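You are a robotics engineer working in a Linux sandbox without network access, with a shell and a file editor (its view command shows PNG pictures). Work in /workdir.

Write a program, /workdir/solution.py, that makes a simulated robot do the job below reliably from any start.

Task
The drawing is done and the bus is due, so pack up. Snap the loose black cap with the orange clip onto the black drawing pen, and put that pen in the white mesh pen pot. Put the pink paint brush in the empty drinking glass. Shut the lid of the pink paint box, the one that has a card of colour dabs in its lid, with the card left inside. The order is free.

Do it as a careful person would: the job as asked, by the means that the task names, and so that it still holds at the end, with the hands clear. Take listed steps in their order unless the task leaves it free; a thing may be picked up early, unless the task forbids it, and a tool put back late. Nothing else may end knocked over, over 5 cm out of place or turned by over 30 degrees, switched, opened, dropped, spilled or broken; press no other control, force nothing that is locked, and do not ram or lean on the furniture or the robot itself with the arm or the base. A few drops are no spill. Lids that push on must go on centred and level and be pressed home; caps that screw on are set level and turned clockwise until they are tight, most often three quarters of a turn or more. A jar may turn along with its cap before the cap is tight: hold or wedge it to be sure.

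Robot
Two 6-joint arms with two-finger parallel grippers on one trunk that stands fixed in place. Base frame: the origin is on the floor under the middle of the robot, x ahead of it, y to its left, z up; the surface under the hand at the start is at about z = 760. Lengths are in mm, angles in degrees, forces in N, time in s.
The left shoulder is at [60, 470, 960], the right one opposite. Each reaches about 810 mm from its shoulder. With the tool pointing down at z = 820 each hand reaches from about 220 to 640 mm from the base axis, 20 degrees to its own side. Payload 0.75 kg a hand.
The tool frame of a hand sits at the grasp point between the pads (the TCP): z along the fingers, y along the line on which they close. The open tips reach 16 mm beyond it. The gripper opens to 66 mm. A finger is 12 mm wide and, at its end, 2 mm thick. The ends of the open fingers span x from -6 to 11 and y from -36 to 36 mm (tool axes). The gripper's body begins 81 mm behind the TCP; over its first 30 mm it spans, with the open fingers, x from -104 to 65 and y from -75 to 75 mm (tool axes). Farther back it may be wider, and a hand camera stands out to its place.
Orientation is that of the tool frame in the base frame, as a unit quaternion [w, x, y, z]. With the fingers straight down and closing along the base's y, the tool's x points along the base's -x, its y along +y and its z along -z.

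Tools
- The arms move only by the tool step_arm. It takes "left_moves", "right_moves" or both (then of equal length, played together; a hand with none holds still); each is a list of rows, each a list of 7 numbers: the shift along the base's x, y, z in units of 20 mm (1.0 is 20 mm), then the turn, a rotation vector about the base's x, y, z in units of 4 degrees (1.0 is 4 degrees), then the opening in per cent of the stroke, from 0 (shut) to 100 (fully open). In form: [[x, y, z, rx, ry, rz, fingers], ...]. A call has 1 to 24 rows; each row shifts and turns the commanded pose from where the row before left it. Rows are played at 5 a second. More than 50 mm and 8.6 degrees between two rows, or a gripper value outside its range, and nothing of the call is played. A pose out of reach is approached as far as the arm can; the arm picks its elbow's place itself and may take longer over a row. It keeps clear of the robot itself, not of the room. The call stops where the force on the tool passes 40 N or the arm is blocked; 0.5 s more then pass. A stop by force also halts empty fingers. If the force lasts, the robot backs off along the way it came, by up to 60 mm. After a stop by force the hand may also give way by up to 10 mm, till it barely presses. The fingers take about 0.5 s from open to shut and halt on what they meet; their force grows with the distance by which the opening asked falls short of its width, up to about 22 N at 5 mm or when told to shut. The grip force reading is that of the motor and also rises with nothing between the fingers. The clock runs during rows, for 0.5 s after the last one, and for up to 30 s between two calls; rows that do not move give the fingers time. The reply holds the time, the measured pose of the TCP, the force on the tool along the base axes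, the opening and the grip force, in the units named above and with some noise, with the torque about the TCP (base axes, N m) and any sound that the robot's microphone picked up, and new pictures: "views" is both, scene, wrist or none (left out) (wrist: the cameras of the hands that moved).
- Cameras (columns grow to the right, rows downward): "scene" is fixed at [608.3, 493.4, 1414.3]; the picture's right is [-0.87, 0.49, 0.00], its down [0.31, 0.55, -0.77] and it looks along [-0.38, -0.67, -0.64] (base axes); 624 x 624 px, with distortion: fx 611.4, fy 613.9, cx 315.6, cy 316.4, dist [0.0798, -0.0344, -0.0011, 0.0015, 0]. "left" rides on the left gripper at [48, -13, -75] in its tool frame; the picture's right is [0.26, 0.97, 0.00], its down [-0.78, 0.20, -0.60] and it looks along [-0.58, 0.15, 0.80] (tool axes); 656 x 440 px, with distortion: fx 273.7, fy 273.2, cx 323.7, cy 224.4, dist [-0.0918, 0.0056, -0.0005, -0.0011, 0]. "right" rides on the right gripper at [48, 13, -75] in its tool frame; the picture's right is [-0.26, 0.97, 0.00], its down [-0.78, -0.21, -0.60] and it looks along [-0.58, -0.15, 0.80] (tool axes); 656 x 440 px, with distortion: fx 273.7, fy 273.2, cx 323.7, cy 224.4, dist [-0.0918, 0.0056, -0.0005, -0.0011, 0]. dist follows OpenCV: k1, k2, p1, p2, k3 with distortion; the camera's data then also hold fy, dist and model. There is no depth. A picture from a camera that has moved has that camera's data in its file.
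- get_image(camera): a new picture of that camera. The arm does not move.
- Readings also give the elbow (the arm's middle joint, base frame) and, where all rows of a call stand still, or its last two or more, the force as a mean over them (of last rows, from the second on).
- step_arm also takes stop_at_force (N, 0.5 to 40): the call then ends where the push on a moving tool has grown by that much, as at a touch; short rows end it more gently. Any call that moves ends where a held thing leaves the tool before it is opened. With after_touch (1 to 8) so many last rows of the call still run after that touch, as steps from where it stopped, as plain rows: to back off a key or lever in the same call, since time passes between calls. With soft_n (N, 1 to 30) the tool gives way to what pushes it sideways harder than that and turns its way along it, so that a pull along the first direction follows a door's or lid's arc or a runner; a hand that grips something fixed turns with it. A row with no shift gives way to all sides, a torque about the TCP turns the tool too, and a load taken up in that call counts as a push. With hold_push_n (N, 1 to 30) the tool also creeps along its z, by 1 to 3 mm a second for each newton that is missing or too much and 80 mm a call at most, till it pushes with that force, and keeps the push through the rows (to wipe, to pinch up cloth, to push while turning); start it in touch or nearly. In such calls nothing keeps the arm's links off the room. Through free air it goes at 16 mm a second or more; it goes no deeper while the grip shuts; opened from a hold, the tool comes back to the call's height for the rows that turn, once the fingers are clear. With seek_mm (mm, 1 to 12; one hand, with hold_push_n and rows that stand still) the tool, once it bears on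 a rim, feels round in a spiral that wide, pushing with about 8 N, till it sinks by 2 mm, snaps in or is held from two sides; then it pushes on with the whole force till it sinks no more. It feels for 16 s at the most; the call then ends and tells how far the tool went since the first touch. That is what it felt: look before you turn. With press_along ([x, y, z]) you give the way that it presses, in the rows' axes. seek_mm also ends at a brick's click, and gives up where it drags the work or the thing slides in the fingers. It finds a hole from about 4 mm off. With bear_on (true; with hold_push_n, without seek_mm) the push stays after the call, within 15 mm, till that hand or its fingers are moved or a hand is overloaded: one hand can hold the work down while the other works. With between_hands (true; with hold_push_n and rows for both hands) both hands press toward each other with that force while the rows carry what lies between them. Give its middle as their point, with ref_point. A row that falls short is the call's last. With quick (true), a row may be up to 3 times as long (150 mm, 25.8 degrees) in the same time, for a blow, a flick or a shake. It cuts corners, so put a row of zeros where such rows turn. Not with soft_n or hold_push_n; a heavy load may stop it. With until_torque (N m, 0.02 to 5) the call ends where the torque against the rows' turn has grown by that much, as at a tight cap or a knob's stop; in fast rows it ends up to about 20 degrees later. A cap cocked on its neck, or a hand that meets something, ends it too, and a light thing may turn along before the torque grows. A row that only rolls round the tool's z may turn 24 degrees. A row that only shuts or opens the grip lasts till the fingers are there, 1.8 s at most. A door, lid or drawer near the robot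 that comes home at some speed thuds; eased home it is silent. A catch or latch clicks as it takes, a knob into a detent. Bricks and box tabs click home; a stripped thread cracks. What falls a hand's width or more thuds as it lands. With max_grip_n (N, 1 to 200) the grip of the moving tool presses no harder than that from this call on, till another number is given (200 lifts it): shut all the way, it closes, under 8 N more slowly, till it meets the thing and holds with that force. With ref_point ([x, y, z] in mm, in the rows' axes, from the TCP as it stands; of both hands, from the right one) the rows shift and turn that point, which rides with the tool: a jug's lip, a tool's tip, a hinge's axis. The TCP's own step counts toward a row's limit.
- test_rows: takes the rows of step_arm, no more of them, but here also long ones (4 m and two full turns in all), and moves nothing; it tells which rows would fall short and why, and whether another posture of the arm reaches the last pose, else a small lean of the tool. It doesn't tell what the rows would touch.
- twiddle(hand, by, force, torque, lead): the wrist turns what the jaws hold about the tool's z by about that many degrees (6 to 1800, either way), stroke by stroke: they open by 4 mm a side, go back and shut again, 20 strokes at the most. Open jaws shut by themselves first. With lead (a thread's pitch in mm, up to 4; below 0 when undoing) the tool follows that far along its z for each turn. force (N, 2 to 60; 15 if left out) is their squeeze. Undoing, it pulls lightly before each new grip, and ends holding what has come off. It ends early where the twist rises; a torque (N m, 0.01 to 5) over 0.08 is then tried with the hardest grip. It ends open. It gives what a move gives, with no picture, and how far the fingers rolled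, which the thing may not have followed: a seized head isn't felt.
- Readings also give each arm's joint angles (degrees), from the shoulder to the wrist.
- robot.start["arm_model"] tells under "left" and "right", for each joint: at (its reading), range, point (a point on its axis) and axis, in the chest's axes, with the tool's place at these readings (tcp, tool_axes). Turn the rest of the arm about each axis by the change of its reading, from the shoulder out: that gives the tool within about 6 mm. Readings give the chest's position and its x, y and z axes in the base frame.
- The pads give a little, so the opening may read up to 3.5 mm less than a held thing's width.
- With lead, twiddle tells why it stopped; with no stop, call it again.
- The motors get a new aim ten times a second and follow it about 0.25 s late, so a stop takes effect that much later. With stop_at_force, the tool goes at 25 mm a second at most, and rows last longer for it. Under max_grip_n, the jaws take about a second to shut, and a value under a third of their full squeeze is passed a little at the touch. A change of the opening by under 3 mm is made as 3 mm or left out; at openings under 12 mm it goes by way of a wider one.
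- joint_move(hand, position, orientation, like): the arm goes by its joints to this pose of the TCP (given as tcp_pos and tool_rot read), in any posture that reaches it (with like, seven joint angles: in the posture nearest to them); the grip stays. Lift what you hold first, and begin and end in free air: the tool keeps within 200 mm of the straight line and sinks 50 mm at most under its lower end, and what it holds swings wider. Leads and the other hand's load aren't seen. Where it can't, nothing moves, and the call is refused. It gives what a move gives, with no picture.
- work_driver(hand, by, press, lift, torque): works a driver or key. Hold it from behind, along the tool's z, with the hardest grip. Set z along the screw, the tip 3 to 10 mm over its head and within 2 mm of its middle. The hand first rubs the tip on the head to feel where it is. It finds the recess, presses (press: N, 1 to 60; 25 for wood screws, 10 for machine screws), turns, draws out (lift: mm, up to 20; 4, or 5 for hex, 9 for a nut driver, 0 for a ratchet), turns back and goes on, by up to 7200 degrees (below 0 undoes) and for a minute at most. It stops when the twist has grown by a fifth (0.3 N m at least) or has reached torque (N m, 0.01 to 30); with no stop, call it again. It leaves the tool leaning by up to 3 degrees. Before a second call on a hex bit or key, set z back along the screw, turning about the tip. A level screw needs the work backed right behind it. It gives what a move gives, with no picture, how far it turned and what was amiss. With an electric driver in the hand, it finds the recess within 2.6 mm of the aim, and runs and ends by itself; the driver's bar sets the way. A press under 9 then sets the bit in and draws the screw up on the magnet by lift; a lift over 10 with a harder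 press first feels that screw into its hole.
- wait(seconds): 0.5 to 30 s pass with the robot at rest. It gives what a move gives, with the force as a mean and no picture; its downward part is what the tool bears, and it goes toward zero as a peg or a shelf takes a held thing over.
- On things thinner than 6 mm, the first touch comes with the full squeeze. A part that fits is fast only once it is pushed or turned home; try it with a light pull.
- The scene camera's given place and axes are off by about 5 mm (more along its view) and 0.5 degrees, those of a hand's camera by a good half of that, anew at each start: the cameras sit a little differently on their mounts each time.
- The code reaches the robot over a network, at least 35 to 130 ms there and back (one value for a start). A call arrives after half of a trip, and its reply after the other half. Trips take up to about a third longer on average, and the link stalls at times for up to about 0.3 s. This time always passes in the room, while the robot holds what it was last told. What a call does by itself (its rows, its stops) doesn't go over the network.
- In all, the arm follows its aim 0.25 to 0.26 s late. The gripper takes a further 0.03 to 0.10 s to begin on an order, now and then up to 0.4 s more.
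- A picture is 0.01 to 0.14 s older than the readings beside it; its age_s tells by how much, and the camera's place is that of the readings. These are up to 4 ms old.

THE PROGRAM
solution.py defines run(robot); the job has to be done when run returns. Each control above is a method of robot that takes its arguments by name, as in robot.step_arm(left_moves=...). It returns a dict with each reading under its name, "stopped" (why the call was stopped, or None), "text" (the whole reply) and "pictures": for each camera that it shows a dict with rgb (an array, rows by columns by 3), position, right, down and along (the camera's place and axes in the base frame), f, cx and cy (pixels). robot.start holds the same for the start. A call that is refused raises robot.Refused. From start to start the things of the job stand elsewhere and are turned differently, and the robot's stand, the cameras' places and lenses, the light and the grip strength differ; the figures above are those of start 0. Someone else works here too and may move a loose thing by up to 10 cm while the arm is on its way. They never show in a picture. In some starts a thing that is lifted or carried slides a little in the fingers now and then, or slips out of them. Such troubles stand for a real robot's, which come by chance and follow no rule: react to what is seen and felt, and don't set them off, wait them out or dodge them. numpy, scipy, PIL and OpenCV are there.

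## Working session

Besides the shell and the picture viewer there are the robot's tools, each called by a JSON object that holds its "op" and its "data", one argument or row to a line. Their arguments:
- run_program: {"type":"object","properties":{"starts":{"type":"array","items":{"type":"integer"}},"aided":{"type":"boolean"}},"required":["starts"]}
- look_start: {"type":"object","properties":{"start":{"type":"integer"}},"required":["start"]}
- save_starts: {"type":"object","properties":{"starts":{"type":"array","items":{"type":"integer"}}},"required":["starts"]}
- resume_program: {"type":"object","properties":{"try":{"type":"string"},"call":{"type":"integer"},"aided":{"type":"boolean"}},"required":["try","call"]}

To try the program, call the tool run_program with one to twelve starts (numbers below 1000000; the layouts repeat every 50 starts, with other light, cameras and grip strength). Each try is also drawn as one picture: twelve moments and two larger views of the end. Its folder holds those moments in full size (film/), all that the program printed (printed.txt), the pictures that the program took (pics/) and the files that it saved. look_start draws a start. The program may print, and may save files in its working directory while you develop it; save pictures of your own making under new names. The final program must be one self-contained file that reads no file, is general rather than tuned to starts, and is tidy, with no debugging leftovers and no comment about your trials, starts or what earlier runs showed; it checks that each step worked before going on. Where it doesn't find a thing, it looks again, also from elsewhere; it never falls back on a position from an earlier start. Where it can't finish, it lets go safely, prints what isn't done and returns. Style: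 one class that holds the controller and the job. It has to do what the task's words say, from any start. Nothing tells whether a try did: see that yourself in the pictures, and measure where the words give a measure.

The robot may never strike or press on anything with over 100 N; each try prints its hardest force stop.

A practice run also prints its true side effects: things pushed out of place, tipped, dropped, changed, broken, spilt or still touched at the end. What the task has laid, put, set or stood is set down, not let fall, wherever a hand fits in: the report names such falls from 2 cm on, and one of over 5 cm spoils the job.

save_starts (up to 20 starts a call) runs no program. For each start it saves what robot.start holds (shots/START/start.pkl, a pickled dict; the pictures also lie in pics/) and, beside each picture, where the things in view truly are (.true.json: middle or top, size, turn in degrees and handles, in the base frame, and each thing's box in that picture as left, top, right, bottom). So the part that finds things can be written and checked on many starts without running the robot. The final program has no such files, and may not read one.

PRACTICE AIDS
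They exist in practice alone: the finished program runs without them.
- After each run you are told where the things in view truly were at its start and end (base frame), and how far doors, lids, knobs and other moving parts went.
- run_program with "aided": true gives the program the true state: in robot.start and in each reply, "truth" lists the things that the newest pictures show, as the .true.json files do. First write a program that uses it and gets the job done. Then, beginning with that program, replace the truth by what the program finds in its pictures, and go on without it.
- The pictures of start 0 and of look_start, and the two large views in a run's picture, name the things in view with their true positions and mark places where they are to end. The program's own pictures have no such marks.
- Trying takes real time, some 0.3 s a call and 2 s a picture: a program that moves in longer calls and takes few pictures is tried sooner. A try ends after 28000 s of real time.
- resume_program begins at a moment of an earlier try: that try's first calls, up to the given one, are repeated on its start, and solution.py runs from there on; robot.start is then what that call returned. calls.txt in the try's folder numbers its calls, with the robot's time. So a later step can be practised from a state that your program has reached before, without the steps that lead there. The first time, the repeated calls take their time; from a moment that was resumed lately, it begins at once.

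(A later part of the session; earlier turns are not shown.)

```bash
cd /workdir && diff runs/051_start208/solution.py solution.py | head -60; echo ...; diff runs/051_start208/solution.py solution.py | grep -c '^[<>]'; diff runs/051_start208/solution.py solution.py | grep -c '^>'
```

```text
1,3c1,1935
< import sys; sys.path.insert(0,'/workdir/dev')
< from trial import *
< def run(robot): Trial(Spy(robot)).work()
---
> """Packs up after drawing: caps the pen and puts it in the pen pot, stands the
> paint brush in the glass and shuts the paint box.
> 
> Lengths are in mm and angles in degrees, in the robot's base frame.
> """
> import collections
> import contextlib
> import itertools
> from types import SimpleNamespace as Record
> 
> import cv2
> import numpy as np
> from scipy.optimize import least_squares
> from scipy.spatial.transform import Rotation
> 
> HANDS = ("left", "right")
> X, Y, Z = np.eye(3)
> TABLE = 760.0
> PLATFORM = np.array([190.0, 700.0, 850.0])  # half sizes of the robot's own stand, with a margin
> MOVED_BY = 100.0  # how far someone may move a thing
> VESSEL_ROOM = 105.0  # kept clear above the table until the pot and the glass are found
> CLUTTER_HEIGHT = 250.0  # kept clear above the table on either side of the work
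> 
> # Each joint's give (degrees per N m of weight) and friction (degrees, and per N m).
> JOINT_GIVE = np.array([0, 0.183, 0.105, 0.49, 0.17, 0])
> JOINT_FRICTION = np.array([0.15, 0.53, 0.42, 0.17, 0.22, 0.18])
> JOINT_LOAD_FRICTION = np.array([0, 0.086, 0, 0, 0, 0])
> 
> # The gripper: full opening, how far the tips reach past the TCP, and spheres
> # (x, y, z, radius in tool axes) round one finger (y from its pad) and the body.
> STROKE = 66.0
> TIP = 16.0
> FINGER = np.array([[2, 0, 10, 6], [2, 2, 0, 10], [1, 5, -16, 14], [0, 9, -34, 19],
>                    [0, 14, -56, 25]], float)
> BODY = np.array([[x, y, -95, 16] for x in (-12, 12) for y in (-62, -31, 0, 31, 62)]
>                 + [[48, -13, -77, 15], [48, 13, -77, 15], [-75, 0, -118, 37],
>                    [-5, 0, -130, 42], [0, 0, -190, 44]], float)
> PICK_OPENING = 24.0
> RETREAT = 40.0
> PAD = np.array([2.3, 0.0, 7.0])  # where a thing is best held
> # A finger's outline as cameras see it: z, least and greatest x, and thickness.
> FINGER_OUTLINE = ((TIP + 1.5, -5.5, 10.5, 6), (-25, -19, 20, 25), (-45, -26, 26, 42), (-70, -26, 26, 44))
> 
> # The paint box, in its own frame: origin on the table under the middle of the
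> # body, x towards the hinge.
> BOX_HALF = np.array([60.0, 80.0])
> BOX_HEIGHT = 22.0
> LID_LENGTH = 121.0
> LID_THICK = 12.0
> PANS = np.array([[-24.7 + 20.6 * row, -61.8 + 18.55 * column, 19.0]
>                  for row in range(4) for column in range(7)])
> PAN_COLOURS = np.array([list(bytes.fromhex(colour)) for colour in """
>     2a201d 312c2c 36241d 69692d 3d2a20 5d7c1f 974721
>     2a3226 333790 4db678 2b8788 2d2737 2d6aac 2a616f
>     42234a de321f ae351e 76201a 9d223c f43c2b e4282e
...
1938
1935
```

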